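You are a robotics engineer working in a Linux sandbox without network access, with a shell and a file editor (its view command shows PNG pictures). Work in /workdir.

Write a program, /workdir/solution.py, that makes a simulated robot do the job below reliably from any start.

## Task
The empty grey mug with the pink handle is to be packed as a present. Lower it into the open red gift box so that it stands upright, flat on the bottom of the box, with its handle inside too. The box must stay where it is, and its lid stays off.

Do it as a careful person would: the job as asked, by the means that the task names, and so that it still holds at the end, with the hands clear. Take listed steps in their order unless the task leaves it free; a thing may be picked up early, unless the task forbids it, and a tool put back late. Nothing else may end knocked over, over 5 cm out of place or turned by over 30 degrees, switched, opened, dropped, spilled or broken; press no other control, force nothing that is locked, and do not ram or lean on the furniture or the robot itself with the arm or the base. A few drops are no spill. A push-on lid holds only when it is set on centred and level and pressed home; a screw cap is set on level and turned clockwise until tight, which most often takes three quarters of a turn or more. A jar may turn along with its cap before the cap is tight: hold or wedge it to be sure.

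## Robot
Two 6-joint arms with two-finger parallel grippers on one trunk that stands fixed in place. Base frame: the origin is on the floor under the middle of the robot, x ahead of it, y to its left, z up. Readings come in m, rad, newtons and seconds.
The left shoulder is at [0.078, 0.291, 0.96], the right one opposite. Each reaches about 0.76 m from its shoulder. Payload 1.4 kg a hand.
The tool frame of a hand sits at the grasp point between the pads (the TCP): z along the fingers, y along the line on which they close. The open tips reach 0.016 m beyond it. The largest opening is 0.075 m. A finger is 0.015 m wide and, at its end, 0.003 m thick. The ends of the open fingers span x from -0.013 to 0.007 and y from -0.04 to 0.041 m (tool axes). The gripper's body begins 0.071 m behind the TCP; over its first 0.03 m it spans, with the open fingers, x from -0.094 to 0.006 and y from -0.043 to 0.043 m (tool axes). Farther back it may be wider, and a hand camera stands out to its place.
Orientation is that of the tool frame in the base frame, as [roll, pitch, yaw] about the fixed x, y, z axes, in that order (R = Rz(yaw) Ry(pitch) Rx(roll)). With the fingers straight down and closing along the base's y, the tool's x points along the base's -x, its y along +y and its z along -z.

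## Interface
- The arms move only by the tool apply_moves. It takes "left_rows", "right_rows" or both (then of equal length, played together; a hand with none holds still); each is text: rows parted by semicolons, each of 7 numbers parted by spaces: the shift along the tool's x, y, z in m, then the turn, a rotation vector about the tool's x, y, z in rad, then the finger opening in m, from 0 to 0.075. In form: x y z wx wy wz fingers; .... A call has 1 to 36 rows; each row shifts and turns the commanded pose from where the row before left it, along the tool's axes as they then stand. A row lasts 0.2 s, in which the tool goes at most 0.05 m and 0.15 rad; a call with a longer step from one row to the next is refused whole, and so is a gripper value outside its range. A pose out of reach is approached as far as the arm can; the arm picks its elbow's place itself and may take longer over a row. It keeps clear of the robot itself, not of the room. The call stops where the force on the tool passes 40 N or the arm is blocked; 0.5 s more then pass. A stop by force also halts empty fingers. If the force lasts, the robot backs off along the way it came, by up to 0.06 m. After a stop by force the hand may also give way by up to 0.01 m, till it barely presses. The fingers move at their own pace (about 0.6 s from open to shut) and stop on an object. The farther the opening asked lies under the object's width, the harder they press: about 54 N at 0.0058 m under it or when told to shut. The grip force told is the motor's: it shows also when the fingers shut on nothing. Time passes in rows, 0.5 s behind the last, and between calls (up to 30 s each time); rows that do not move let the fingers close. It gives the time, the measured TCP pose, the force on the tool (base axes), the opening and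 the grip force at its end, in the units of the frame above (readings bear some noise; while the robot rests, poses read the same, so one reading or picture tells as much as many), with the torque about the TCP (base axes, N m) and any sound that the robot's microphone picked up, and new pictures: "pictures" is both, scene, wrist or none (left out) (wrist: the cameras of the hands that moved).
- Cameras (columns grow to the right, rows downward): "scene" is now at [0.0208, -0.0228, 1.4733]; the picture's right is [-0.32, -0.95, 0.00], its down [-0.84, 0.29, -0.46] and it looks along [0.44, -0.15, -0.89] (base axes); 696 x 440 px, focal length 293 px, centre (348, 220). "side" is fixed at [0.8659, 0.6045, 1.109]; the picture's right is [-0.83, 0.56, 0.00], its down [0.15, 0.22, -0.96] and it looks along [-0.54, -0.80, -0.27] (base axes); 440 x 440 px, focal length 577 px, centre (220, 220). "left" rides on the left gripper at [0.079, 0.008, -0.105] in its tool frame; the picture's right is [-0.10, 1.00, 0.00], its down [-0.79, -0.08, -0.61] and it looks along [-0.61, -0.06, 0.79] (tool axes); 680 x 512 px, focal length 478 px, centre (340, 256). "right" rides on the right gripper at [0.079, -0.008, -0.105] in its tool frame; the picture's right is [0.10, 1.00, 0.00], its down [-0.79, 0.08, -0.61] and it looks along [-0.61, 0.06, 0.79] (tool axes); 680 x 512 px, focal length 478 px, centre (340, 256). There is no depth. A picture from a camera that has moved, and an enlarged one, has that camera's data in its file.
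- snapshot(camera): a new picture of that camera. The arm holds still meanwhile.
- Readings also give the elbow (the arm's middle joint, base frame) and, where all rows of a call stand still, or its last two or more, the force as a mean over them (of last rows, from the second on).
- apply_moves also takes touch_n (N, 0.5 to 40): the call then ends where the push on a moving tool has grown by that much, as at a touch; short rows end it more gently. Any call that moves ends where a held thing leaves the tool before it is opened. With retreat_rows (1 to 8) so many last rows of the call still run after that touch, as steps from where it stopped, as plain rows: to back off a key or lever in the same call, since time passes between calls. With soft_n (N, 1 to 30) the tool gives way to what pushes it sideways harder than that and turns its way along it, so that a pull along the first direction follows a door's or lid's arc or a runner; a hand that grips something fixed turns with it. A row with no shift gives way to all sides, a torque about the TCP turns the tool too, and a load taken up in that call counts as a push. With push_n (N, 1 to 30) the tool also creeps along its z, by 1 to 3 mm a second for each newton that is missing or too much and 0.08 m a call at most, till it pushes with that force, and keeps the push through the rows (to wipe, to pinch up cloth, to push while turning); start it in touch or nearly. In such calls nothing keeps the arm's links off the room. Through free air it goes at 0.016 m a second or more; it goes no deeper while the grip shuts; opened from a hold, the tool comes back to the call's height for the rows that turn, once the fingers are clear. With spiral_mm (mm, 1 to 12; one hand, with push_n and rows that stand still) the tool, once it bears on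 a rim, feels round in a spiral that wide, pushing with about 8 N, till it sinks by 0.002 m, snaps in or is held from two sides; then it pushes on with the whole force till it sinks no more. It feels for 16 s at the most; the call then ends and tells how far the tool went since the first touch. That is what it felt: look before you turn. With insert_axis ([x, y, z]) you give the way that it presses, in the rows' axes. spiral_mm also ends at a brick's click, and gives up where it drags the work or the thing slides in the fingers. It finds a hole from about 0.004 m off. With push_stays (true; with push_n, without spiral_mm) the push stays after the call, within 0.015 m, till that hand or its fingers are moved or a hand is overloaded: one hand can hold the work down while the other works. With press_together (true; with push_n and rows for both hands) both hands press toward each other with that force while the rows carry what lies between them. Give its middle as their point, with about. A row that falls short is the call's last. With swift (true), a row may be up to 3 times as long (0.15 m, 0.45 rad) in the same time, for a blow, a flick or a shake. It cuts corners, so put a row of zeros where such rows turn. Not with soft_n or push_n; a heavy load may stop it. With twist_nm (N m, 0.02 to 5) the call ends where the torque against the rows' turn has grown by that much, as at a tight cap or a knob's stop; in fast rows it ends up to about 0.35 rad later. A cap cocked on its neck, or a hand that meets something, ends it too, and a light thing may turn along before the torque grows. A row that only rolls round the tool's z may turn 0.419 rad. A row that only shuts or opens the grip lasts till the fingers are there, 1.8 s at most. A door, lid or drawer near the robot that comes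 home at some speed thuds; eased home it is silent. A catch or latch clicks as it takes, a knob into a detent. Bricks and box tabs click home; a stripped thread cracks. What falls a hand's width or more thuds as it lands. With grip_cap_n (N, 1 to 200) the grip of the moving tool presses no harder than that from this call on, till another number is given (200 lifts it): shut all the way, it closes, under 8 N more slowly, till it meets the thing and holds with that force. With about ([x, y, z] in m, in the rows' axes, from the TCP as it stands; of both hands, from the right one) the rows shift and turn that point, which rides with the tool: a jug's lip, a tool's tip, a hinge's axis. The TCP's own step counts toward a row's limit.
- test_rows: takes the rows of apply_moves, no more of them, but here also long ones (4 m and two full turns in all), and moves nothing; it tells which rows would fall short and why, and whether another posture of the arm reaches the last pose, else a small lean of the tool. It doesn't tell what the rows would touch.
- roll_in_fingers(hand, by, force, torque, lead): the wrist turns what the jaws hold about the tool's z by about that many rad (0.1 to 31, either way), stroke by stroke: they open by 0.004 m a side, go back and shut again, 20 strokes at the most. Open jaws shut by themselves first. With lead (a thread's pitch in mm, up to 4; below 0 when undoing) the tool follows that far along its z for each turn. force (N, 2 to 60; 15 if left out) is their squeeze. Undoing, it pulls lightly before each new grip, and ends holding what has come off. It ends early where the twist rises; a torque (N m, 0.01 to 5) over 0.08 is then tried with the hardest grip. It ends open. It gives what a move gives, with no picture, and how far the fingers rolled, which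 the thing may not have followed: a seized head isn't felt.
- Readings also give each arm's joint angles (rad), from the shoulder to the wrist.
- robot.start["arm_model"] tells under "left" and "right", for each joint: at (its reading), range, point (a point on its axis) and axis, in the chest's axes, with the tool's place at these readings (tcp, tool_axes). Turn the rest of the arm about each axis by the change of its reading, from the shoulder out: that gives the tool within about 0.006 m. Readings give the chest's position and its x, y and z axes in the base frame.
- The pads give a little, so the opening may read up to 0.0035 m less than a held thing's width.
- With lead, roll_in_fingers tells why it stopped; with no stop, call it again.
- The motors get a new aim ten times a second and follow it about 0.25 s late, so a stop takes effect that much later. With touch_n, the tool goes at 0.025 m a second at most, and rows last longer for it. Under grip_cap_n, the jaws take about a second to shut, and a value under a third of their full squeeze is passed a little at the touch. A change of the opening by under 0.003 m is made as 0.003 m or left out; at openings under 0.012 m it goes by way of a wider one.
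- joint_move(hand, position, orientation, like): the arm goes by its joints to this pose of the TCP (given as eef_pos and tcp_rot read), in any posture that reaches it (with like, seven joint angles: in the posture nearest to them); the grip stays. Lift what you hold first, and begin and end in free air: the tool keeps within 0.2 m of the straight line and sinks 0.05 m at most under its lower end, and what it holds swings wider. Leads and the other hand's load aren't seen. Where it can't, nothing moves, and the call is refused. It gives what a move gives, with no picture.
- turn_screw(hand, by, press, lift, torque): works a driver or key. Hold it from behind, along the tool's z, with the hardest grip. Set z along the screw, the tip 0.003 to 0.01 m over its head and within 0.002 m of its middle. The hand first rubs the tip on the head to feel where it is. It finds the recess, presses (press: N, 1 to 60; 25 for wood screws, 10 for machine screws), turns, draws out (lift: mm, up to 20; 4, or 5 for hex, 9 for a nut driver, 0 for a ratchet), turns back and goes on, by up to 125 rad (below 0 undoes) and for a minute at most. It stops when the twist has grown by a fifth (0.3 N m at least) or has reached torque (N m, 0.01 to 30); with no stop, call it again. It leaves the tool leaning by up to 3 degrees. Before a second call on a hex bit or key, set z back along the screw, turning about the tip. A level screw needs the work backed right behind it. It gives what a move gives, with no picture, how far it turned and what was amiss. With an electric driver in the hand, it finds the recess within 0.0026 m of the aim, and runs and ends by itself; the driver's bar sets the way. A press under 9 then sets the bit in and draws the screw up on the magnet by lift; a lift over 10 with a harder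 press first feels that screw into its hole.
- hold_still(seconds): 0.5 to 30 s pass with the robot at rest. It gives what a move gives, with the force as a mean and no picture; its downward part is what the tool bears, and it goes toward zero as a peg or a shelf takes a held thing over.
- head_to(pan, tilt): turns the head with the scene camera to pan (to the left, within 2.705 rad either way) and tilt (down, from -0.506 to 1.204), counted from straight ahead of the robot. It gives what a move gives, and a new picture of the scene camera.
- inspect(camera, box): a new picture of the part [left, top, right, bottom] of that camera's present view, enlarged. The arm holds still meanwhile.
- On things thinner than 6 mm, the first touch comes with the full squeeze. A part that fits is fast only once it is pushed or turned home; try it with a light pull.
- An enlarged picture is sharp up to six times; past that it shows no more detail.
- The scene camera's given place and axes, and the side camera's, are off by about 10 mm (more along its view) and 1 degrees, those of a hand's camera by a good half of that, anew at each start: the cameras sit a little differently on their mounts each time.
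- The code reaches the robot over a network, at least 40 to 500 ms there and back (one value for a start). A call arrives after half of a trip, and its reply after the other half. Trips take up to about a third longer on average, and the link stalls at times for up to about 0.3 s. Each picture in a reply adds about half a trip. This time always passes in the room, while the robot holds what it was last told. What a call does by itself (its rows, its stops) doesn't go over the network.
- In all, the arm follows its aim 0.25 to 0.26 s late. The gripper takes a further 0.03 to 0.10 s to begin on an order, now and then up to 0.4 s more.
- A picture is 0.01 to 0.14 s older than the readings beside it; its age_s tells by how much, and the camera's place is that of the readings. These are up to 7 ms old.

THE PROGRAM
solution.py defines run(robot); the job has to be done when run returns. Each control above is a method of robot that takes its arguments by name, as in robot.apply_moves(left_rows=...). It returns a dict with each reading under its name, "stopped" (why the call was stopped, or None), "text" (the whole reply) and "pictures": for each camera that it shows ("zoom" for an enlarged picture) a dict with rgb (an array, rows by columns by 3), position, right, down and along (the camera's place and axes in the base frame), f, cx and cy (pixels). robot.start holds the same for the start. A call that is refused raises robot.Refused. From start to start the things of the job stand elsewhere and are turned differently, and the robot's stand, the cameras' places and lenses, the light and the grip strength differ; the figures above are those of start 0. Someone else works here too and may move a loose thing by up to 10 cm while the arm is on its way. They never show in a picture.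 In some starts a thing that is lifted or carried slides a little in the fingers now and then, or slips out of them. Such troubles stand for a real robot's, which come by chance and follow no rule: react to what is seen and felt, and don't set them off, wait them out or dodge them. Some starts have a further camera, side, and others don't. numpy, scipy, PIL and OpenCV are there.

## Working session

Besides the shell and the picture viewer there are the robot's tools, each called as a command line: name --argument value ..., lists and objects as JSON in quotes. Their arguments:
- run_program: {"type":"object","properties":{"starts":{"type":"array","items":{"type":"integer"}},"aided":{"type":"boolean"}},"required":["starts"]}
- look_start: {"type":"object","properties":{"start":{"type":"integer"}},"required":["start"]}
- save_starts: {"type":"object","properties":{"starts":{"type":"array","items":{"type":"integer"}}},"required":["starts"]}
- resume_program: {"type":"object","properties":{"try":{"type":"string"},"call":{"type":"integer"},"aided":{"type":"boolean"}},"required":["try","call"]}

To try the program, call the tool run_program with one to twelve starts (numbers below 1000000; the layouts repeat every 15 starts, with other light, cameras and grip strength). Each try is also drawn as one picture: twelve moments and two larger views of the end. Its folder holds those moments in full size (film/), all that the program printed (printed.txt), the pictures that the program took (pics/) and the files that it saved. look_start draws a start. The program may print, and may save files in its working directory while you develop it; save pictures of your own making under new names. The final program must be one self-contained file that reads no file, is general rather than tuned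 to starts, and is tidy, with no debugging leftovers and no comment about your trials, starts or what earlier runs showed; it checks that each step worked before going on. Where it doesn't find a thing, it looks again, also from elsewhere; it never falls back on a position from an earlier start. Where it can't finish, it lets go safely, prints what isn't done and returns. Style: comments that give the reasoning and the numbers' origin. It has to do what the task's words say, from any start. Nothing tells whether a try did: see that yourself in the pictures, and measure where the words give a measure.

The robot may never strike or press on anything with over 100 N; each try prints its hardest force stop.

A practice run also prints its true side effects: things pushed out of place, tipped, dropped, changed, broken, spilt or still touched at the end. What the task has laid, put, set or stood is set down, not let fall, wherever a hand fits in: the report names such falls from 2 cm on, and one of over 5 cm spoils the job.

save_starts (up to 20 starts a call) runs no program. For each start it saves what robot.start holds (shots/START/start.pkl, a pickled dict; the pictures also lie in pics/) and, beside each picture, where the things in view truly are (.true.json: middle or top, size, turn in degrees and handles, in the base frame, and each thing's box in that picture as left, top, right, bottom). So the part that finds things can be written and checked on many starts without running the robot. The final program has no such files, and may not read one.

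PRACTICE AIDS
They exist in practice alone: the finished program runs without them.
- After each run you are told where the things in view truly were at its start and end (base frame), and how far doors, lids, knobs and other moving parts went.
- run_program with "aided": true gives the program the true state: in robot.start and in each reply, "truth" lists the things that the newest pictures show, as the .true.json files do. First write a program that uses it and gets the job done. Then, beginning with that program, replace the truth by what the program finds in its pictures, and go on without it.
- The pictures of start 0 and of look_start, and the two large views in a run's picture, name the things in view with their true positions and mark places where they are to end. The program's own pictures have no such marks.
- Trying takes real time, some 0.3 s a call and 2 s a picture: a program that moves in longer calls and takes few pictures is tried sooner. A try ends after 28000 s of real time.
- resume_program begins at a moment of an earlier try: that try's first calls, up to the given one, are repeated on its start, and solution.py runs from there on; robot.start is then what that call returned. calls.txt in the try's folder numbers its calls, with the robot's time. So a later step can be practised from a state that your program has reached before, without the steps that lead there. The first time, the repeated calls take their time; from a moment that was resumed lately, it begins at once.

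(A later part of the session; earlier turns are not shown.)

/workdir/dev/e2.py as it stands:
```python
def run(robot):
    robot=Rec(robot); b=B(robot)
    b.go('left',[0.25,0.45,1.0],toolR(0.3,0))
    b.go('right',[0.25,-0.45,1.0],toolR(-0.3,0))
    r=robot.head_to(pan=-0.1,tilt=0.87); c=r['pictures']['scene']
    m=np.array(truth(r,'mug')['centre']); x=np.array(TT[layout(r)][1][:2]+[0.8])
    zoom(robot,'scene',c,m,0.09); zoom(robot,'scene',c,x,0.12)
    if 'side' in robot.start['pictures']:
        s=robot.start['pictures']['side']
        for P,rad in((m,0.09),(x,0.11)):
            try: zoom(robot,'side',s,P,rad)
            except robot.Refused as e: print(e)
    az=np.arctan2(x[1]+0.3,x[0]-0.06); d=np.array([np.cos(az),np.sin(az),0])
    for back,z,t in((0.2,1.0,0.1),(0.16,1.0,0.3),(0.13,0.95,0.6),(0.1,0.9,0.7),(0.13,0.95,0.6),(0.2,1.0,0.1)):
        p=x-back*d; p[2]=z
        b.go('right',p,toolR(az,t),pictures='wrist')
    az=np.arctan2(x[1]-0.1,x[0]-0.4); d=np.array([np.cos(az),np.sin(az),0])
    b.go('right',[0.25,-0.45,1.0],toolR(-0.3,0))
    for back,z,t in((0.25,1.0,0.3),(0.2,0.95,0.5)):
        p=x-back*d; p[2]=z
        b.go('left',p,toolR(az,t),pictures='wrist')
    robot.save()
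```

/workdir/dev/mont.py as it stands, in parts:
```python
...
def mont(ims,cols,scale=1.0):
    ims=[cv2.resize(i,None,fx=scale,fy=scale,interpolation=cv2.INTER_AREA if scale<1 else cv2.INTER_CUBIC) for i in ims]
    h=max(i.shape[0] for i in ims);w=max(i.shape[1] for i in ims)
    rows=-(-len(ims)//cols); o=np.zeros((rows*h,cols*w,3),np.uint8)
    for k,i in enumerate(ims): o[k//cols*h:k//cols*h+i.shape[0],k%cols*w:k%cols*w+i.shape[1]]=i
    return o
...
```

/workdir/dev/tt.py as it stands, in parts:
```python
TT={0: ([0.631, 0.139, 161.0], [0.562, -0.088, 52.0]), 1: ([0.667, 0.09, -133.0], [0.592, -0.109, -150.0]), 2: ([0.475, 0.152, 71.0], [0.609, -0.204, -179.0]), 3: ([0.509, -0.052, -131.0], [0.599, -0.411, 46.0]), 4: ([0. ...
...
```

View /workdir/pics/a.png

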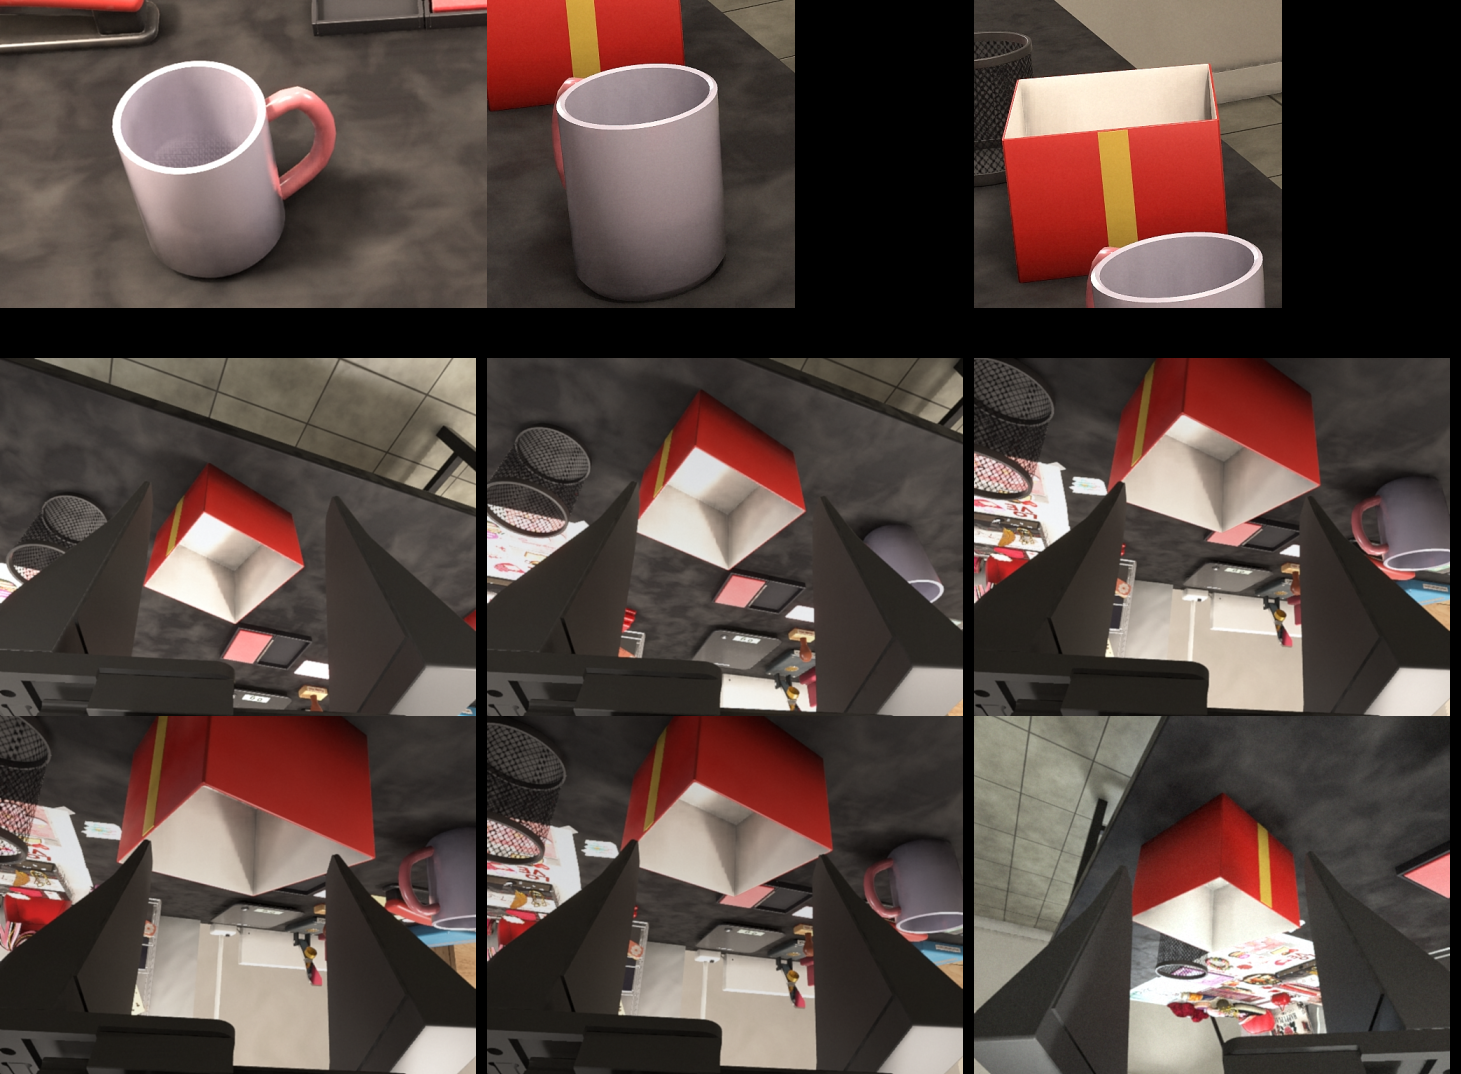

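```bash
cd /workdir; cat > dev/fit0.py <<'E'
import numpy as np, cv2
from scipy.spatial.transform import Rotation as Rot
np.set_printoptions(precision=4, suppress=True, linewidth=160)
def rv(v): return Rot.from_rotvec(v).as_matrix()
def vr(R): return Rot.from_matrix(R).as_rotvec()
def unit(v): return v/np.maximum(np.linalg.norm(v,axis=-1,keepdims=True),1e-12)
S=dict(R=0.04,r=0.036,H=0.1,foot=0.003,a=0.0645,ai=0.063,BH=0.097)
LIGHT,WHITE,RED,PINK,ANY=range(5)
Z=np.array([0,0,1.])
class Item:
    def __init__(s,p,R,sig,marks=None):
        s.p=np.array(p,float); s.R=np.array(R,float); s.p0=s.p.copy(); s.R0=s.R.copy(); s.sig=np.array(sig,float); s.marks=marks
class View(Item):
    def __init__(s,c,sig):
        super().__init__(c['position'],Rot.from_matrix(np.array([c['right'],c['down'],c['along']]).T).as_matrix(),sig)
        s.f=c['f']; s.c=np.array([c['cx'],c['cy']])-0.5; s.rgb=c['rgb']
        im=cv2.GaussianBlur(c['rgb'].astype(np.float32),(0,0),0.8); r,g,b=im[...,0],im[...,1],im[...,2]
        s.ch=[im.mean(2),b.copy(),r-b,r-g,b.copy()]
    def proj(s,X):
        d=(X-s.p)@s.R; return s.f*d[...,:2]/d[...,2:]+s.c
def line(a,b,side,kind,n,tag):
    t=((np.arange(n)+.5)/n)[:,None]; a=np.array(a,float); b=np.array(b,float)
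    return a+t*(b-a),np.tile(unit(b-a),(n,1)),np.tile(np.array(side,float),(n,1)),np.full(n,kind),np.full(n,tag)
def arc(r,z,ang,sr,sz,kind,tag):
    e=np.stack([np.cos(ang),np.sin(ang),0*ang],1)
    return r*e+z*Z,np.cross(Z,e),sr*e+sz*Z,np.full(len(ang),kind),np.full(len(ang),tag)
def join(parts): return [np.concatenate(x) for x in zip(*parts)]
def box_marks(eye):
    a,ai,H=S['a'],S['ai'],S['BH']; out=[]
    N=[np.array(v,float) for v in([1,0,0],[0,1,0],[-1,0,0],[0,-1,0])]
    for k,n in enumerate(N):
        t=N[(k+1)%4]; front=eye@n>a
        out.append(line(ai*(n-.94*t)+H*Z,ai*(n+.94*t)+H*Z,-n,WHITE,20,int(front)))
        if front: out.append(line(a*(n-.9*t),a*(n+.9*t),Z,RED,10,2))
        if front!=(eye@t>a): out.append(line(a*(n+t)+.006*Z,a*(n+t)+(H-.006)*Z,-t if front else -n,RED,12,3))
    return join(out)
def mug_marks(eye):
    R,r,H=S['R'],S['r'],S['H']; ang=np.arange(48)*np.pi/24
    az=np.arctan2(eye[1],eye[0]); w=np.arccos(min(R/np.hypot(*eye[:2]),1))
    out=[arc(R,H,ang,-1,0,LIGHT,0),arc(r,H,ang,1,0,LIGHT,1),arc(R,S['foot'],az+np.linspace(-w,w,16)*.9,0,1,ANY,2)]
    for s in(-1,1):
        e=np.array([np.cos(az+s*w),np.sin(az+s*w),0]); out.append(line(R*e+.008*Z,R*e+(H-.004)*Z,-e,ANY,18,3))
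    return join(out)
def place(v,it):
    P,T,D,K,G=it.marks((v.p-it.p)@it.R); X=it.p+P@it.R.T
    u=v.proj(X); t=unit(v.proj(X+1e-4*T@it.R.T)-u); n=np.stack([-t[:,1],t[:,0]],1)
    n*=np.sign(((v.proj(X+1e-4*D@it.R.T)-u)*n).sum(1))[:,None]
    h,w=v.ch[0].shape
    ok=(u[:,0]>3)&(u[:,0]<w-4)&(u[:,1]>3)&(u[:,1]<h-4)&((X-v.p)@v.R[:,2]>.03)
    return X[ok],u[ok],n[ok],K[ok],G[ok]
def slopes(v,u,n,K,reach):
    s=np.arange(-reach-1,reach+1.01,.5); t=np.stack([-n[:,1],n[:,0]],1)
    g=(u[:,None,None]+s[None,:,None,None]*n[:,None,None]+np.array([-1.5,0,1.5])[None,None,:,None]*t[:,None,None]).astype(np.float32)
    pr=np.zeros((len(u),len(s)),np.float32)
    for k in np.unique(K):
        m=K==k; gm=g[m].reshape(m.sum(),-1,2)
        pr[m]=cv2.remap(v.ch[k],gm,None,cv2.INTER_LINEAR,borderMode=cv2.BORDER_REPLICATE).reshape(m.sum(),-1,3).mean(2)
    d=pr[:,2:]-pr[:,:-2]; d[K==ANY]=abs(d[K==ANY]); return s[1:-1],d
def measure(v,u,n,K,reach):
    s,d=slopes(v,u,n,K,reach); c=d[:,1:-1]
    peak=(c>=d[:,:-2])&(c>d[:,2:])&(c>2.0)
    sc=np.where(peak,np.sqrt(np.maximum(c,0))*np.exp(-.5*(s[1:-1]/reach)**2),0); j=sc.argmax(1); i=np.arange(len(u))
    a,b,e=d[i,j],d[i,j+1],d[i,j+2]
    return s[j+1]+.25*(a-e)/np.minimum(a-2*b+e,-1e-6),np.where(sc[i,j]>0,b,0)
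def slide(v,items,reach):
    X,u,n,K,G=join([place(v,it) for it in items]); h,w=v.ch[0].shape; sc=np.zeros((2*reach+1,)*2,np.float32)
    gr={}
    for k in np.unique(K):
        c=cv2.GaussianBlur(v.ch[k],(0,0),2.0); gr[k]=[np.pad(x,reach) for x in np.gradient(c)]
    for (x,y),m,k in zip(np.round(u).astype(int),n,K):
        d=gr[k][1][y:y+2*reach+1,x:x+2*reach+1]*m[0]+gr[k][0][y:y+2*reach+1,x:x+2*reach+1]*m[1]
        sc+=np.tanh((abs(d)*.5 if k==ANY else np.maximum(d,0))/5)
    y,x=np.unravel_index(sc.argmax(),sc.shape); return np.array([x-reach,y-reach],float),u.mean(0)
def fit(views,items,reaches=(10,8,6,4,3,2,2,2)):
    al=list(items)+list(views); res={}
    for reach in reaches:
        A=np.zeros((6*len(al),)*2); b=np.zeros(6*len(al))
        for i,it in enumerate(al):
            W=1/it.sig**2; A[6*i:6*i+6,6*i:6*i+6]+=np.diag(W); b[6*i:6*i+6]-=W*np.r_[it.p-it.p0,vr(it.R@it.R0.T)]
        for iv,v in enumerate(views):
            for ii,it in enumerate(items):
                if it not in getattr(v,'sees',items): continue
                X,u,n,K,G=place(v,it)
                if not len(X): continue
                off,st=measure(v,u,n,K,reach); d=(X-v.p)@v.R
                g=np.c_[n,-(n*d[:,:2]).sum(1)/d[:,2]]*(v.f/d[:,2:])@v.R.T
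                J=np.zeros((len(X),6*len(al))); J[:,6*ii:6*ii+6]=np.c_[g,np.cross(X-it.p,g)]
                k=len(items)+iv; J[:,6*k:6*k+6]=-np.c_[g,np.cross(X-v.p,g)]
                w=np.minimum(st/8,1)/(1+(off/(.35*reach))**2)**2
                A+=J.T@(J*w[:,None]); b+=J.T@(w*off); res[v,it]=(u,n,off,st,G,w)
        x=np.linalg.solve(A,b)
        for i,it in enumerate(al): it.p=it.p+x[6*i:6*i+3]; it.R=rv(x[6*i+3:6*i+6])@it.R
    return res
def draw(v,res,k=1):
    im=cv2.resize(v.rgb[...,::-1].copy(),None,fx=k,fy=k)
    for (vv,it),(u,n,off,st,G,w) in res.items():
        if vv is v:
            for p,o,s in zip(u,off,st): cv2.circle(im,tuple(np.round((p+.5)*k*8-4).astype(int)),10,(0,255,0) if s>0 and abs(o)<1.2 else (255,0,255),-1,cv2.LINE_AA,3)
    return im
def aim(v,d,at):
    a=unit(np.r_[(at-v.c)/v.f,1]); b=unit(np.r_[(at+d-v.c)/v.f,1]); v.R=v.R@rv(np.cross(b,a))
E
cat > dev/c1.py <<'E'
import sys,pickle; sys.path.insert(0,'dev')
from fit0 import *; from tt import TT; from mont import mont
ims=[]
for s in (0,6,8,10):
    log=pickle.load(open(f'runs/004_start{s}/log.pkl','rb')); m,x=TT[s]
    box=Item(x[:2]+[.75],rv([0,0,np.radians(x[2])]),[1e-5]*6,box_marks)
    mug=Item(m[:2]+[.75],rv([0,0,np.radians(m[2])]),[1e-5]*6,mug_marks)
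    for n,k,r,last in log[1:]:
        name,c=next(iter(r['pictures'].items())); i=[e[2] is r for e in log].index(True)
        it=mug if i in(1,3) else box
        v=View(c,[.01]*3+[.02 if name=='zoom' else .07]*3)
        aim(v,*slide(v,[it],70)); res=fit([v],[it]); res=fit([v],[it],(3,2,2,2))
        u,nn,off,st,G,w=res[v,it]; good=(st>0)&(abs(off)<2)
        print(s,k.get('camera',name),'mug' if it is mug else 'box','dp',np.round((v.p-v.p0)*1e3,1),'dR',np.round(np.degrees(vr(v.R@v.R0.T)),2),'in %.2f'%good.mean(),[round(float(np.median(off[good&(G==g)])),2) if (good&(G==g)).any() else None for g in range(4)])
        if s==8: ims.append(draw(v,res))
cv2.imwrite('pics/a.png',mont(ims[:6],3,.7))
E
python3 dev/c1.py
```

```text
0 scene mug dp [ 4.7  5.7 -7.3] dR [-0.12  1.16  0.61] in 0.91 [-0.39, 0.13, -0.27, 0.49]
0 scene box dp [17.8  1.3 -4.6] dR [ 0.05  1.24 -0.03] in 0.93 [-0.07, -0.26, -0.0, 0.13]
0 side mug dp [-11.8  -4.9  -0.8] dR [-0.13 -0.01 -1.  ] in 0.90 [-0.34, -0.47, None, 0.41]
0 side box dp [ 3.5 -7.7 -0.3] dR [-0.45 -0.04 -0.65] in 0.84 [-0.26, -0.09, 0.72, 0.05]
0 right box dp [15.   0.6  3.8] dR [-1.74 -0.38 -0.16] in 0.91 [-0.1, -0.08, 0.17, 0.04]
0 right box dp [13.2  0.9  5. ] dR [-1.62 -0.19 -0.44] in 0.98 [-0.15, -0.06, 0.12, 0.06]
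0 right box dp [ 9.4 -0.7  6.3] dR [-1.11 -0.16 -0.63] in 0.98 [-0.09, -0.04, 0.08, 0.09]
0 right box dp [ 6.4 -0.1  7.6] dR [-0.84 -0.3  -1.07] in 0.94 [-0.15, -0.16, 0.02, 0.07]
0 right box dp [ 9.5 -0.7  6.7] dR [-1.01 -0.31 -0.61] in 0.98 [-0.08, -0.03, 0.03, 0.08]
0 right box dp [14.5  1.1  4. ] dR [-1.75 -0.43 -0.15] in 0.94 [-0.14, -0.09, 0.17, 0.02]
0 left box dp [ 11.8 -10.2  -3.6] dR [ 1.72  1.16 -0.79] in 0.99 [-0.31, -0.07, 0.57, 0.01]
0 left box dp [12.2 -6.8 -2.6] dR [ 1.95  0.99 -0.76] in 0.97 [-0.28, -0.08, 0.24, 0.02]
6 scene mug dp [21.1 -3.7 -0.1] dR [-0.54  0.6  -1.08] in 0.93 [-0.72, -0.04, -0.61, 0.31]
6 scene box dp [18.5 -7.9 -1.4] dR [-0.19  0.37  0.43] in 1.00 [-0.18, -0.09, 1.42, 0.21]
6 side mug dp [ -7.2 -30.    6.4] dR [0.54 0.31 0.18] in 0.84 [-0.3, -0.33, -0.52, 0.15]
6 side box dp [-12.3 -20.2  -1.8] dR [-0.07 -0.22 -0.07] in 0.89 [-0.18, -0.05, None, 0.54]
6 right box dp [21.7 -1.9  8.7] dR [-0.03  5.08 -0.34] in 0.98 [0.03, -0.38, 0.27, -0.04]
6 right box dp [19.7 -2.8  7. ] dR [-0.17  5.56 -0.05] in 0.91 [-0.01, -0.27, 0.17, -0.01]
6 right box dp [13.5 -3.6  4.9] dR [-0.32  5.28  0.51] in 0.89 [-0.09, -0.11, 0.1, 0.08]
6 right box dp [11.4 -6.2  4.4] dR [-0.84  4.87  1.24] in 0.94 [-0.22, -0.17, 0.01, 0.08]
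6 right box dp [13.5 -3.7  5.1] dR [-0.3   5.11  0.55] in 0.88 [-0.05, -0.08, 0.3, -0.01]
6 right box dp [21.2 -1.3  8.7] dR [-0.06  5.08 -0.18] in 0.98 [0.01, -0.37, 0.32, -0.02]
6 left box dp [ 7.8 -1.2  2.1] dR [2.27 6.85 2.57] in 0.99 [-0.11, -0.22, 0.15, 0.12]
6 left box dp [ 0.7 -5.   2.6] dR [4.8  5.32 2.18] in 0.63 [0.07, -0.07, 0.94, -0.01]
8 scene mug dp [14.7  3.6  6.7] dR [-0.07  0.81  0.18] in 0.85 [-0.19, -0.06, 0.65, 0.61]
8 scene box dp [-0.3 -2.6 15.8] dR [-0.64  1.22 -0.02] in 0.94 [-0.09, -0.13, -0.01, 0.87]
8 side mug dp [ 8.1 -5.1  1.5] dR [-0.09  0.11  0.39] in 0.78 [-0.29, -0.16, 0.07, 0.99]
8 side box dp [-17.3  -8.5  -1.8] dR [-0.4  -0.41  0.36] in 0.46 [-0.11, None, 0.01, 0.05]
8 right box dp [11.1 -3.  12.2] dR [-2.62  0.83  3.47] in 0.97 [-0.57, -0.05, 0.11, 0.13]
8 right box dp [ 7.4 -0.9 10.6] dR [-3.16  0.7   2.62] in 0.97 [-0.54, -0.09, 0.28, 0.07]
8 right box dp [1.3 1.1 5.8] dR [-3.59 -0.15  1.38] in 0.91 [-0.01, -0.05, None, 0.38]
8 right box dp [-0.5 -0.6  6.2] dR [-3.75 -0.36  1.15] in 0.85 [-0.02, -0.09, None, 0.54]
8 right box dp [ 1.7 -1.3  9.4] dR [-3.62  0.37  1.62] in 0.98 [-0.17, -0.08, None, 0.33]
8 right box dp [10.3 -1.7 11.5] dR [-2.82  0.65  3.22] in 0.97 [-0.67, -0.07, 0.35, 0.07]
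8 left box dp [-3.9 -1.4 -0.5] dR [-3.47 -1.75 -0.15] in 0.96 [-0.45, -0.12, 0.65, -0.0]
8 left box dp [-6.5 -6.8  4.4] dR [-2.3  -1.72  0.08] in 0.84 [-0.15, -0.17, -0.09, 0.14]
10 scene mug dp [ 14.4  -4.2 -11.3] dR [ 0.09  1.27 -0.84] in 0.95 [-0.41, -0.05, 0.03, 0.3]
10 scene box dp [ 7.2  3.8 -0.6] dR [ 0.09  1.53 -0.22] in 0.90 [None, -0.07, 0.12, -0.06]
10 side mug dp [ 1.8 -4.5  8.6] dR [ 0.18 -0.86  0.63] in 0.94 [-0.21, -0.74, 0.2, -0.04]
10 side box dp [13.5  7.  10.1] dR [ 0.07 -0.49 -0.6 ] in 1.00 [-0.07, -0.07, 0.04, 0.14]
10 right box dp [ 0.6  5.  15.4] dR [-1.77  2.46 -1.82] in 0.96 [-0.06, -0.16, 0.31, -0.04]
10 right box dp [-2.1  3.7 12. ] dR [-1.53  2.91 -2.05] in 0.92 [-0.01, -0.17, 0.21, 0.02]
10 right box dp [-7.7  4.   5.8] dR [-0.88  2.94 -2.57] in 0.95 [-0.08, -0.16, 0.25, -0.01]
10 right box dp [-10.    4.6   3.2] dR [-0.55  2.69 -2.78] in 0.94 [-0.01, -0.15, 0.45, -0.08]
10 right box dp [-7.8  4.2  6. ] dR [-0.85  2.82 -2.53] in 0.95 [-0.03, -0.16, 0.41, -0.07]
10 right box dp [ 1.2  3.9 15.9] dR [-1.86  2.58 -1.83] in 0.98 [-0.12, -0.12, 0.27, -0.01]
10 left box dp [ 1.4 -2.9  2.3] dR [0.43 0.98 0.09] in 0.97 [-0.52, -0.08, 1.09, 0.09]
10 left box dp [-0.2 -2.7  4.3] dR [0.98 1.87 0.14] in 0.75 [-0.02, -0.16, 0.34, -0.23]
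```

View /workdir/pics/a.png

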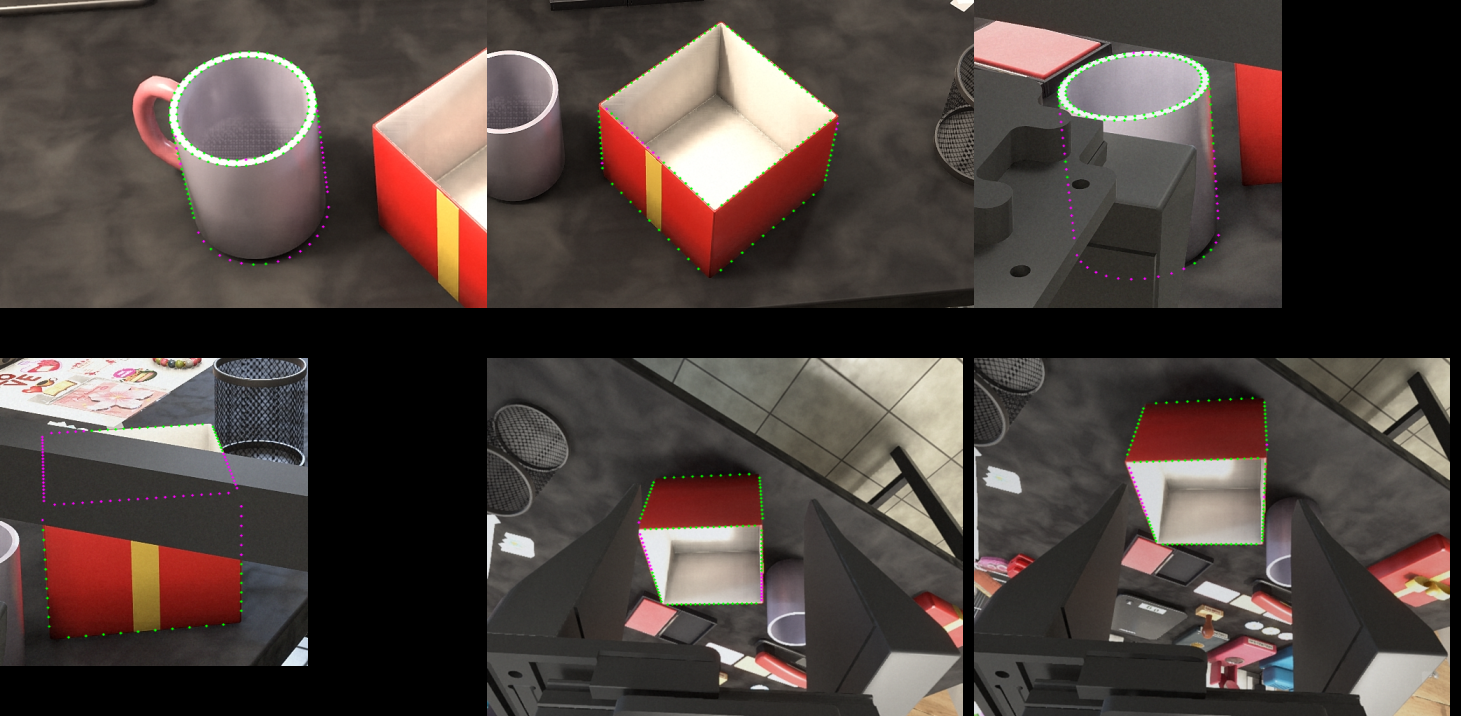

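```bash
cd /workdir; cat > dev/c2.py <<'E'
import sys,pickle; sys.path.insert(0,'dev')
import fit0
from fit0 import *; from tt import TT; from mont import mont
S.update(Rr=0.04,Rb=0.04,Hi=0.097,ab=0.0645,ri=.036,Hr=.1)
def mug_marks(eye):
    R,r,H=S['R'],S['r'],S['H']; ang=np.arange(48)*np.pi/24
    az=np.arctan2(eye[1],eye[0]); w=np.arccos(min(R/np.hypot(*eye[:2]),1))
    out=[arc(S['Rr'],H,ang,-1,0,LIGHT,0),arc(r,H,ang,1,0,LIGHT,1),arc(S['Rb'],S['foot'],az+np.linspace(-w,w,16)*.9,0,1,ANY,2)]
    for s in(-1,1):
        e=np.array([np.cos(az+s*w),np.sin(az+s*w),0]); out.append(line(S['Rb']*e+.008*Z,R*e+(H-.004)*Z,-e,ANY,18,3))
    return join(out)
def box_marks(eye):
    a,ai,H=S['a'],S['ai'],S['BH']; out=[]
    N=[np.array(v,float) for v in([1,0,0],[0,1,0],[-1,0,0],[0,-1,0])]
    for k,n in enumerate(N):
        t=N[(k+1)%4]; front=eye@n>.0645; h=S['Hi'] if front else H
        out.append(line(ai*(n-.94*t)+h*Z,ai*(n+.94*t)+h*Z,-n,WHITE,20,int(front)))
        if front: out.append(line(a*(n-.9*t),a*(n+.9*t),Z,RED,10,2))
        if front!=(eye@t>.0645): out.append(line(a*(n+t)+.006*Z,a*(n+t)+(H-.006)*Z,-t if front else -n,RED,12,3))
    return join(out)
data=[]
for s in (0,6,8,10):
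    log=pickle.load(open(f'runs/004_start{s}/log.pkl','rb')); m,x=TT[s]
    box=Item(x[:2]+[.75],rv([0,0,np.radians(x[2])]),[1e-5]*6,box_marks)
    mug=Item(m[:2]+[.75],rv([0,0,np.radians(m[2])]),[1e-5]*6,mug_marks); mug.p-=mug.R[:,0]*.0195; mug.p0=mug.p.copy()
    for i,(n,k,r,last) in enumerate(log):
        if i==0 or (s==8 and i in(3,4)): continue
        name,c=next(iter(r['pictures'].items()))
        it=mug if i in(1,3) else box
        v=View(c,[.01]*3+[.02 if name=='zoom' else .07]*3)
        aim(v,*slide(v,[it],70)); fit([v],[it]); data.append((s,i,v,it))
keys=['r','H','foot','Rr','Rb','ai','BH','Hi']
for rep in range(5):
    A=np.eye(len(keys))/.003**2; b=np.zeros(len(keys))
    for s,i,v,it in data:
        res=fit([v],[it],(3,2,2)); u,n,off,st,G,w=res[v,it]
        X,u,n,K,G=place(v,it); off,st=measure(v,u,n,K,2); w=np.minimum(st/8,1)/(1+(off/.7)**2)**2
        Js=[]
        for k in keys:
            S[k]+=1e-7; u2=place(v,it)[1]; S[k]-=1e-7; Js.append(((u2-u)*n).sum(1)/1e-7)
        d=(X-v.p)@v.R; g=np.c_[n,-(n*d[:,:2]).sum(1)/d[:,2]]*(v.f/d[:,2:])@v.R.T
        J=np.c_[np.array(Js).T,g,np.cross(X-v.p,g)]; H=J.T@(J*w[:,None]); q=J.T@(w*off); m=len(keys)
        H[m:,m:]+=np.diag(1/v.sig**2); Hi=np.linalg.inv(H[m:,m:])
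        A+=H[:m,:m]-H[:m,m:]@Hi@H[m:,:m]; b+=q[:m]-H[:m,m:]@Hi@q[m:]
    x=np.linalg.solve(A,b)
    for k,d in zip(keys,x): S[k]+=d
    print({k:round(S[k]*1e3,2) for k in keys})
print(np.sqrt(np.diag(np.linalg.inv(A)))*1e3)
ims=[]
for s,i,v,it in data:
    res=fit([v],[it],(3,2,2)); u,nn,off,st,G,w=res[v,it]; good=(st>0)&(abs(off)<2)
    if i<6: print(s,i,'dp',np.round((v.p-v.p0)*1e3,1),'dR',np.round(np.degrees(vr(v.R@v.R0.T)),2),'along %.1f'%((v.p-v.p0)@unit(it.p-v.p)*1e3),[round(float(np.median(off[good&(G==g)])),2) if (good&(G==g)).any() else None for g in range(4)])
    if i==1 and s in(6,10) or (i==3 and s==0):
        gx,gz=np.meshgrid(np.arange(.03,.09,.0002),np.arange(.105,0,-.0002))
        uv=v.proj(it.p+gx[...,None]*it.R[:,0]+gz[...,None]*Z).astype(np.float32)
        im=cv2.remap(v.rgb[...,::-1].copy(),uv,None,cv2.INTER_CUBIC); im[25::50,::3]=255; im[::3,::50]=255; ims.append(im)
cv2.imwrite('pics/a.png',mont(ims,3,1))
E
python3 dev/c2.py
```

```text
{'r': np.float64(36.06), 'H': np.float64(100.82), 'foot': np.float64(3.84), 'Rr': np.float64(40.22), 'Rb': np.float64(39.56), 'ai': np.float64(63.42), 'BH': np.float64(96.54), 'Hi': np.float64(96.22)}
{'r': np.float64(36.07), 'H': np.float64(101.22), 'foot': np.float64(4.46), 'Rr': np.float64(40.28), 'Rb': np.float64(39.38), 'ai': np.float64(63.57), 'BH': np.float64(96.37), 'Hi': np.float64(95.65)}
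{'r': np.float64(36.08), 'H': np.float64(101.37), 'foot': np.float64(4.8), 'Rr': np.float64(40.31), 'Rb': np.float64(39.33), 'ai': np.float64(63.7), 'BH': np.float64(96.26), 'Hi': np.float64(95.43)}
{'r': np.float64(36.09), 'H': np.float64(101.46), 'foot': np.float64(4.98), 'Rr': np.float64(40.33), 'Rb': np.float64(39.31), 'ai': np.float64(63.81), 'BH': np.float64(96.2), 'Hi': np.float64(95.43)}
{'r': np.float64(36.11), 'H': np.float64(101.53), 'foot': np.float64(5.13), 'Rr': np.float64(40.35), 'Rb': np.float64(39.31), 'ai': np.float64(63.88), 'BH': np.float64(96.19), 'Hi': np.float64(95.5)}
[0.0615 1.866  1.8693 0.0673 0.0997 0.0598 0.1194 0.1546]
0 1 dp [ 15.6   4.7 -14.7] dR [-0.12  0.45  0.14] along 21.8 [0.09, 0.12, 0.98, -0.02]
0 2 dp [ 7.7 -3.9 -9.4] dR [0.24 0.52 0.32] along 12.4 [-0.01, -0.04, -0.05, 0.08]
0 3 dp [-1.7 -4.4 -3.5] dR [-0.68 -0.02  0.04] along 5.9 [-0.13, -0.1, 1.53, 0.04]
0 4 dp [ 1.  -0.1 -6.9] dR [-1.01 -0.03 -0.34] along 2.6 [0.09, 0.1, -0.1, -0.06]
0 5 dp [ 9.1 -0.3 -1.7] dR [-1.26 -1.3  -0.5 ] along 6.4 [-0.03, -0.02, 0.04, -0.0]
6 1 dp [18.   4.3 -8.6] dR [-0.46 -0.14  0.02] along 18.3 [-0.15, -0.13, 0.21, -0.02]
6 2 dp [ 6.9 -2.8 -5.7] dR [-0.51 -0.35  0.4 ] along 9.0 [0.05, -0.06, 0.0, -0.63]
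6 3 dp [ -5.8 -14.8   0.8] dR [ 0.04 -0.08 -0.26] along 13.3 [-0.23, -0.12, -0.12, 0.07]
6 4 dp [-10.3  -8.2  -0. ] dR [-0.1  -0.05  0.04] along 9.6 [0.11, 1.13, -0.28, -1.29]
6 5 dp [16.6 -4.9  3.5] dR [0.12 4.07 0.06] along 6.1 [0.01, -0.16, 0.14, 0.05]
8 1 dp [-5.6 -2.2  8.3] dR [-0.39  0.54 -0.19] along -10.2 [0.11, 0.11, 0.65, 0.01]
8 2 dp [-15.6  -2.5  10.2] dR [-0.51  0.16 -0.15] along -16.8 [0.03, 0.02, -0.07, -0.0]
8 5 dp [ 4.8 -1.8  6.1] dR [-2.48 -0.25  2.98] along -2.5 [-0.06, -0.08, 0.13, 0.14]
10 1 dp [  3.5   2.3 -17.6] dR [0.08 0.64 0.27] along 15.8 [0.03, 0.02, -0.27, -0.04]
10 2 dp [  0.6   1.5 -10.1] dR [ 0.46  0.85 -0.41] along 7.6 [-0.31, -0.01, 0.01, 0.02]
10 3 dp [0.8 4.5 3.1] dR [-0.19 -0.43 -0.43] along -4.4 [-0.22, -0.61, 0.09, 0.16]
10 4 dp [13.3  1.2 -4. ] dR [-0.56  0.01 -0.97] along -6.8 [0.09, -0.04, 0.04, -0.24]
10 5 dp [-4.7  4.7  8.7] dR [-1.36  1.57 -2.09] along -8.6 [-0.04, -0.05, 0.05, -0.02]
```

View /workdir/pics/a.png

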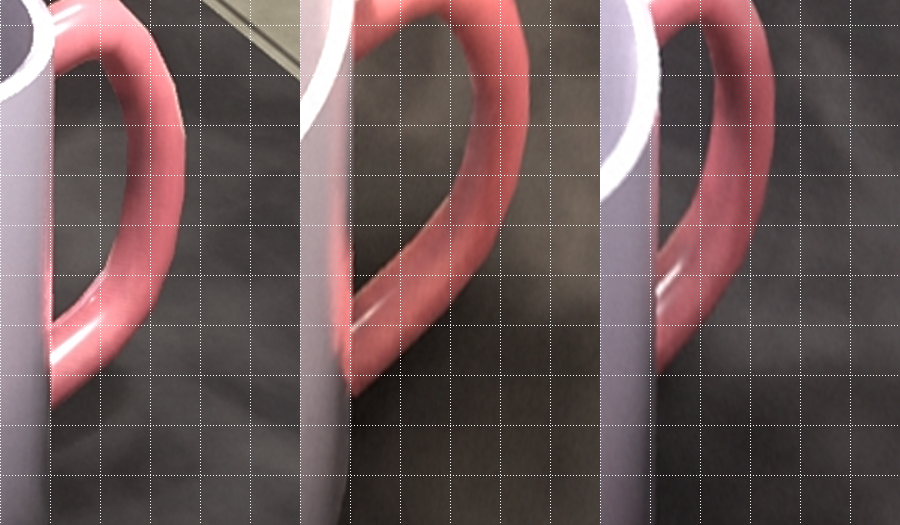

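```bash
cd /workdir; cat > dev/c3.py <<'E'
import sys,pickle; sys.path.insert(0,'dev')
exec(open('dev/c2.py').read().split('data=[]')[0])
from scipy.optimize import least_squares
from scipy.interpolate import CubicSpline
S.update(r=.0361,H=.1,foot=.0036,Rr=.0403,Rb=.0394,ai=.0639,BH=.0962,Hi=.0955,rho=.005)
HP=[(.042,.085),(.056,.089),(.069,.080),(.073,.062),(.067,.043),(.055,.030),(.042,.022)]
HN=unit(np.gradient(np.array(HP),axis=0))@np.array([[0,1],[-1,0]])
for k in range(7): S['h%d'%k]=0.
def hline(t):
    P=np.array(HP)+HN*np.array([S['h%d'%k] for k in range(7)])[:,None]
    cs=CubicSpline(np.arange(7),np.c_[P[:,0],np.zeros(7),P[:,1]]); return cs(t),unit(cs(t,1))
def hidden(P,eye):
    t=np.linspace(.002,.15,60)[None,:,None]; Q=P[:,None]+t*unit(eye-P)[:,None]
    return ((np.hypot(Q[...,0],Q[...,1])<.041)&(Q[...,2]<.101)&(Q[...,2]>0)).any(1)
def all_marks(eye):
    C,T=hline(np.linspace(.3,5.7,24)); D=unit(np.cross(T,eye-C)); out=[mug_marks(eye)]
    C0=CubicSpline(np.arange(7),np.array([[a,0,b] for a,b in HP]))(np.linspace(.3,5.7,24)); ok=~hidden(C0,eye)
    for s in(-1,1): out.append(((C+s*S['rho']*D)[ok],T[ok],-s*D[ok],np.full(ok.sum(),PINK),np.full(ok.sum(),4)))
    return join(out)
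groups=[];objs={}
for s in (0,6,8,10):
    log=pickle.load(open(f'runs/004_start{s}/log.pkl','rb')); m,x=TT[s]
    box=Item(x[:2]+[.75],rv([0,0,np.radians(x[2])]),[3e-4,3e-4,1e-5,1e-5,1e-5,.005],box_marks)
    mug=Item(m[:2]+[.75],rv([0,0,np.radians(m[2])]),[.02,.02,1e-5,1e-5,1e-5,1],mug_marks); mug.p-=mug.R[:,0]*.0195
    objs[s]=(box,mug); gs=[]
    for idx in ((1,2),(3,4),(5,),(6,),(7,),(11,)):
        if s==8 and idx==(3,4): continue
        g=[]
        for i in idx:
            name,c=next(iter(log[i][2]['pictures'].items())); it=mug if i in(1,3) else box
            v=View(c,[.01]*3+[.02 if name=='zoom' else .07]*3); aim(v,*slide(v,[it],70)); fit([v],[it]); g.append((v,it))
        gs.append(g); groups.append((s,g))
    v=gs[0][0][0]; best=[]
    for d in range(-60,61,2):
        C=hline(np.linspace(1,5,20))[0]; u=v.proj(mug.p+C@(rv([0,0,np.radians(d)])@mug.R).T).astype(np.float32)
        best.append((cv2.remap(v.ch[PINK],u[None],None,1).mean(),d))
    print(s,max(best)); mug.R=rv([0,0,np.radians(max(best)[1])])@mug.R; mug.marks=all_marks
keys=['R','r','H','foot','Rr','Rb','a','ai','BH','Hi','rho']+['h%d'%k for k in range(7)]
S0=dict(S); items=[o for s in objs for o in objs[s]]; m=len(keys); N=m+6*len(items)+6*len(groups)
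for rep,reach in enumerate([10,10,8,8,6,6,5,4,3,3,2,2,2,2,2,2]):
    A=np.zeros((N,N)); b=np.zeros(N); A[:m,:m]=np.eye(m)/.004**2; b[:m]=[(S0[k]-S[k])/.004**2 for k in keys]
    for i,it in enumerate(items+[g[-1][0] for s,g in groups]):
        W=1/it.sig**2; k=m+6*i; A[k:k+6,k:k+6]+=np.diag(W); b[k:k+6]-=W*np.r_[it.p-it.p0,vr(it.R@it.R0.T)]
    for ig,(s,g) in enumerate(groups):
        for v,it in g:
            X,u,n,K,G=place(v,it); off,st=measure(v,u,n,K,reach)
            if reach>2:
                o2,s2=measure(v,u,n,K,2); off=np.where(G==4,off,o2); st=np.where(G==4,st,s2)
            w=np.minimum(st/8,1)/(1+(off/np.where(G==4,.35*reach,.7))**2)**2; J=np.zeros((len(X),N))
            for j,k in enumerate(keys):
                S[k]+=1e-8; u2=place(v,it)[1]; S[k]-=1e-8; J[:,j]=((u2-u)*n).sum(1)/1e-8
            d=(X-v.p)@v.R; gg=np.c_[n,-(n*d[:,:2]).sum(1)/d[:,2]]*(v.f/d[:,2:])@v.R.T
            k=m+6*items.index(it); J[:,k:k+6]=np.c_[gg,np.cross(X-it.p,gg)]
            k=m+6*(len(items)+ig); J[:,k:k+6]=-np.c_[gg,np.cross(X-v.p,gg)]
            # zooms of one camera are pulled onto one pose
            dv=np.r_[g[-1][0].p-v.p,vr(g[-1][0].R@v.R.T)]; off=off-J[:,k:k+6]@dv
            A+=J.T@(J*w[:,None]); b+=J.T@(w*off)
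    x=np.linalg.solve(A,b)
    for k,d in zip(keys,x): S[k]+=d
    for i,it in enumerate(items+[g[-1][0] for s,g in groups]):
        k=m+6*i; it.p=it.p+x[k:k+3]; it.R=rv(x[k+3:k+6])@it.R
    for s,g in groups: g[0][0].p=g[-1][0].p.copy(); g[0][0].R=g[-1][0].R.copy()
print({k:round(float(S[k])*1e3,2) for k in keys}); print(np.sqrt(np.diag(np.linalg.inv(A)))[:m]*1e3)
print(hline(np.arange(7))[0][:,[0,2]].round(4).tolist())
for s,(box,mug) in objs.items(): print(s,(mug.p-mug.p0)@mug.R0*1e3,np.degrees(vr(mug.R@mug.R0.T)),(box.p-box.p0)*1e3)
ims=[]
for s,g in groups:
    if len(g)==2:
        v,it=g[0]; print(s,np.round((v.p-g[1][0].p0)*1e3,1),np.degrees(vr(v.R@v.R0.T))); X,u,n,K,G=place(v,it); off,st=measure(v,u,n,K,2)
        c=u.mean(0).astype(int); ims.append(draw(v,{(v,it):(u,n,off,st,G,0)})[max(c[1]-150,0):c[1]+220,max(c[0]-190,0):c[0]+170])
cv2.imwrite('pics/a.png',mont(ims,4,1))
E
python3 dev/c3.py
```

```text
0 (np.float32(75.875404), 50)
6 (np.float32(38.595055), -26)
8 (np.float32(95.629875), 16)
10 (np.float32(58.976646), 18)
{'R': 40.38, 'r': 36.46, 'H': 101.02, 'foot': 4.5, 'Rr': 40.7, 'Rb': 39.24, 'a': 64.52, 'ai': 64.05, 'BH': 96.12, 'Hi': 95.76, 'rho': 4.9, 'h0': -0.06, 'h1': 0.05, 'h2': 1.35, 'h3': 0.01, 'h4': 2.88, 'h5': 3.85, 'h6': -0.28}
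[0.1519 0.127  0.4325 0.3863 0.1413 0.1627 0.2101 0.2128 0.3357 0.3478 0.0963 0.8885 0.4441 0.4342 0.3676 0.3877 0.4248 1.1011]
[[0.042, 0.0849], [0.056, 0.0891], [0.0701, 0.0807], [0.073, 0.062], [0.0695, 0.0416], [0.0575, 0.0271], [0.0419, 0.0222]]
0 [-18.0973  -3.418   -0.0001] [ 0.      0.     22.5368] [-0.0427  0.0086  0.0001]
6 [-32.2746   6.6296   0.0003] [ -0.       0.     -34.2726] [-0.0608  0.0052 -0.0003]
8 [-20.2578  -0.9147   0.0001] [ 0.     -0.     22.5423] [ 0.0183  0.0124 -0.0001]
10 [-15.8183   0.6243  -0.0002] [ 0.      0.     21.0931] [ 0.0186 -0.0116  0.0002]
0 [ 6.5 -4.2 -8.7] [0.1253 0.5065 0.514 ]
0 [ 3.7  0.4 -3.5] [-0.7885 -0.0047 -0.4796]
6 [ 7.6  2.9 -4.1] [-1.0634 -0.156   0.5026]
6 [10.9  0.3 -7.7] [-0.6493  0.0103 -1.0175]
8 [-11.   -7.8  13.6] [-0.1185  0.5141 -0.1186]
10 [ -0.4   0.6 -10.2] [ 0.4382  0.8094 -0.3143]
10 [5.8 2.  4.5] [-0.0706 -0.422  -0.5101]
```

View /workdir/pics/a.png

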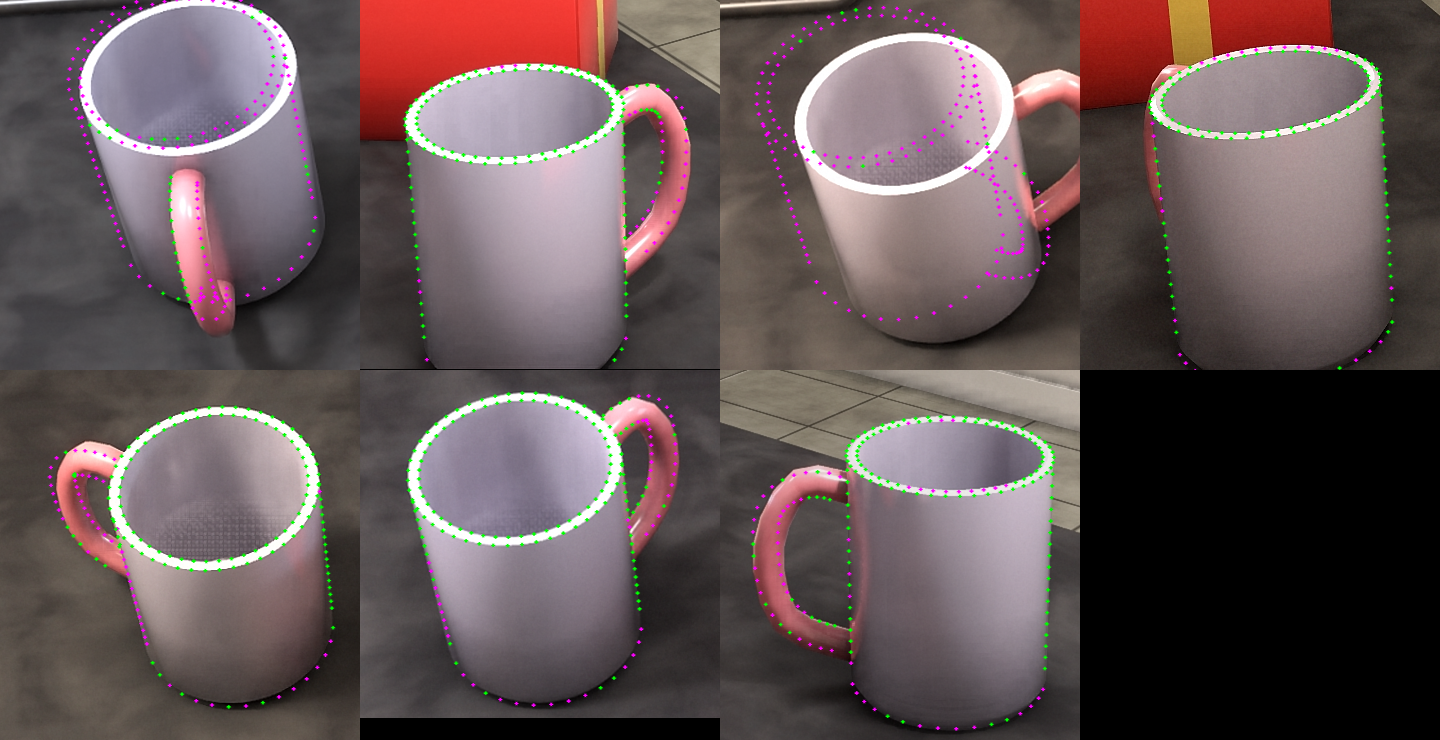

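```bash
cd /workdir; python3 - <<'E'
s=open('dev/c3.py').read()
s=s.replace("for d in range(-60,61,2):","for d in range(27,28):")
s=s.replace("mug.p-=mug.R[:,0]*.0195\n    objs","mug.p-=mug.R[:,0]*.0165+mug.R[:,1]*.002\n    objs")
s=s.replace("HP=[(.042,.085),(.056,.089),(.069,.080),(.073,.062),(.067,.043),(.055,.030),(.042,.022)]","HP=[(.042,.085),(.056,.086),(.068,.078),(.073,.060),(.069,.040),(.057,.027),(.042,.022)]")
s=s.replace("[10,10,8,8,6,6,5,4,3,3,2,2,2,2,2,2]","[14,14,12,12,10,10,8,8,8,8,6,6,6,6,5,5,4,4,4,3,3,3,3,3,3,2,2,2,2]")
open('dev/c3.py','w').write(s)
E
python3 dev/c3.py
```

```text
0 (np.float32(2.776046), 27)
6 (np.float32(22.577576), 27)
8 (np.float32(22.774708), 27)
10 (np.float32(26.012299), 27)
{'R': 40.28, 'r': 36.36, 'H': 102.53, 'foot': 6.18, 'Rr': 40.55, 'Rb': 39.14, 'a': 64.52, 'ai': 64.0, 'BH': 96.16, 'Hi': 95.44, 'rho': 5.86, 'h0': 1.82, 'h1': 8.84, 'h2': 1.84, 'h3': -1.41, 'h4': -2.38, 'h5': -4.23, 'h6': -2.31}
[0.1554 0.1294 0.4476 0.3874 0.143  0.1594 0.2099 0.2115 0.3366 0.3476 0.0704 1.2652 0.5383 0.3838 0.3012 0.3132 0.3503 0.7499]
[[0.0419, 0.0868], [0.0583, 0.0945], [0.0695, 0.079], [0.0716, 0.06], [0.0669, 0.041], [0.0547, 0.0305], [0.0413, 0.0242]]
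0 [-19.144   -8.2114  -0.0001] [ 0.      0.     -9.3595] [-0.0445  0.0067  0.0001]
6 [-29.7224   4.2201   0.0002] [-0.      0.     28.1429] [-0.0511  0.0073 -0.0002]
8 [-21.3613  -0.1962   0.0001] [ 0.     -0.     31.0779] [ 0.0197  0.0123 -0.0001]
10 [-15.2812   2.2418  -0.0001] [ 0.     -0.     30.0904] [ 0.0218 -0.0076  0.0001]
0 [ 6.  -4.4 -9.6] [0.18   0.4359 0.457 ]
0 [ 7.1  2.8 -3.1] [-0.7811  0.1252 -0.5891]
6 [ 6.7  3.4 -5.4] [-1.0444 -0.2731  0.411 ]
6 [ 3.  -4.  -2.8] [-0.3467 -0.0822 -0.6459]
8 [-11.1  -7.   13.3] [-0.1652  0.4974 -0.1424]
10 [ -2.1  -0.  -10.9] [ 0.4227  0.7199 -0.2302]
10 [ 5.2 -1.4  4.6] [ 0.08   -0.3431 -0.6016]
```

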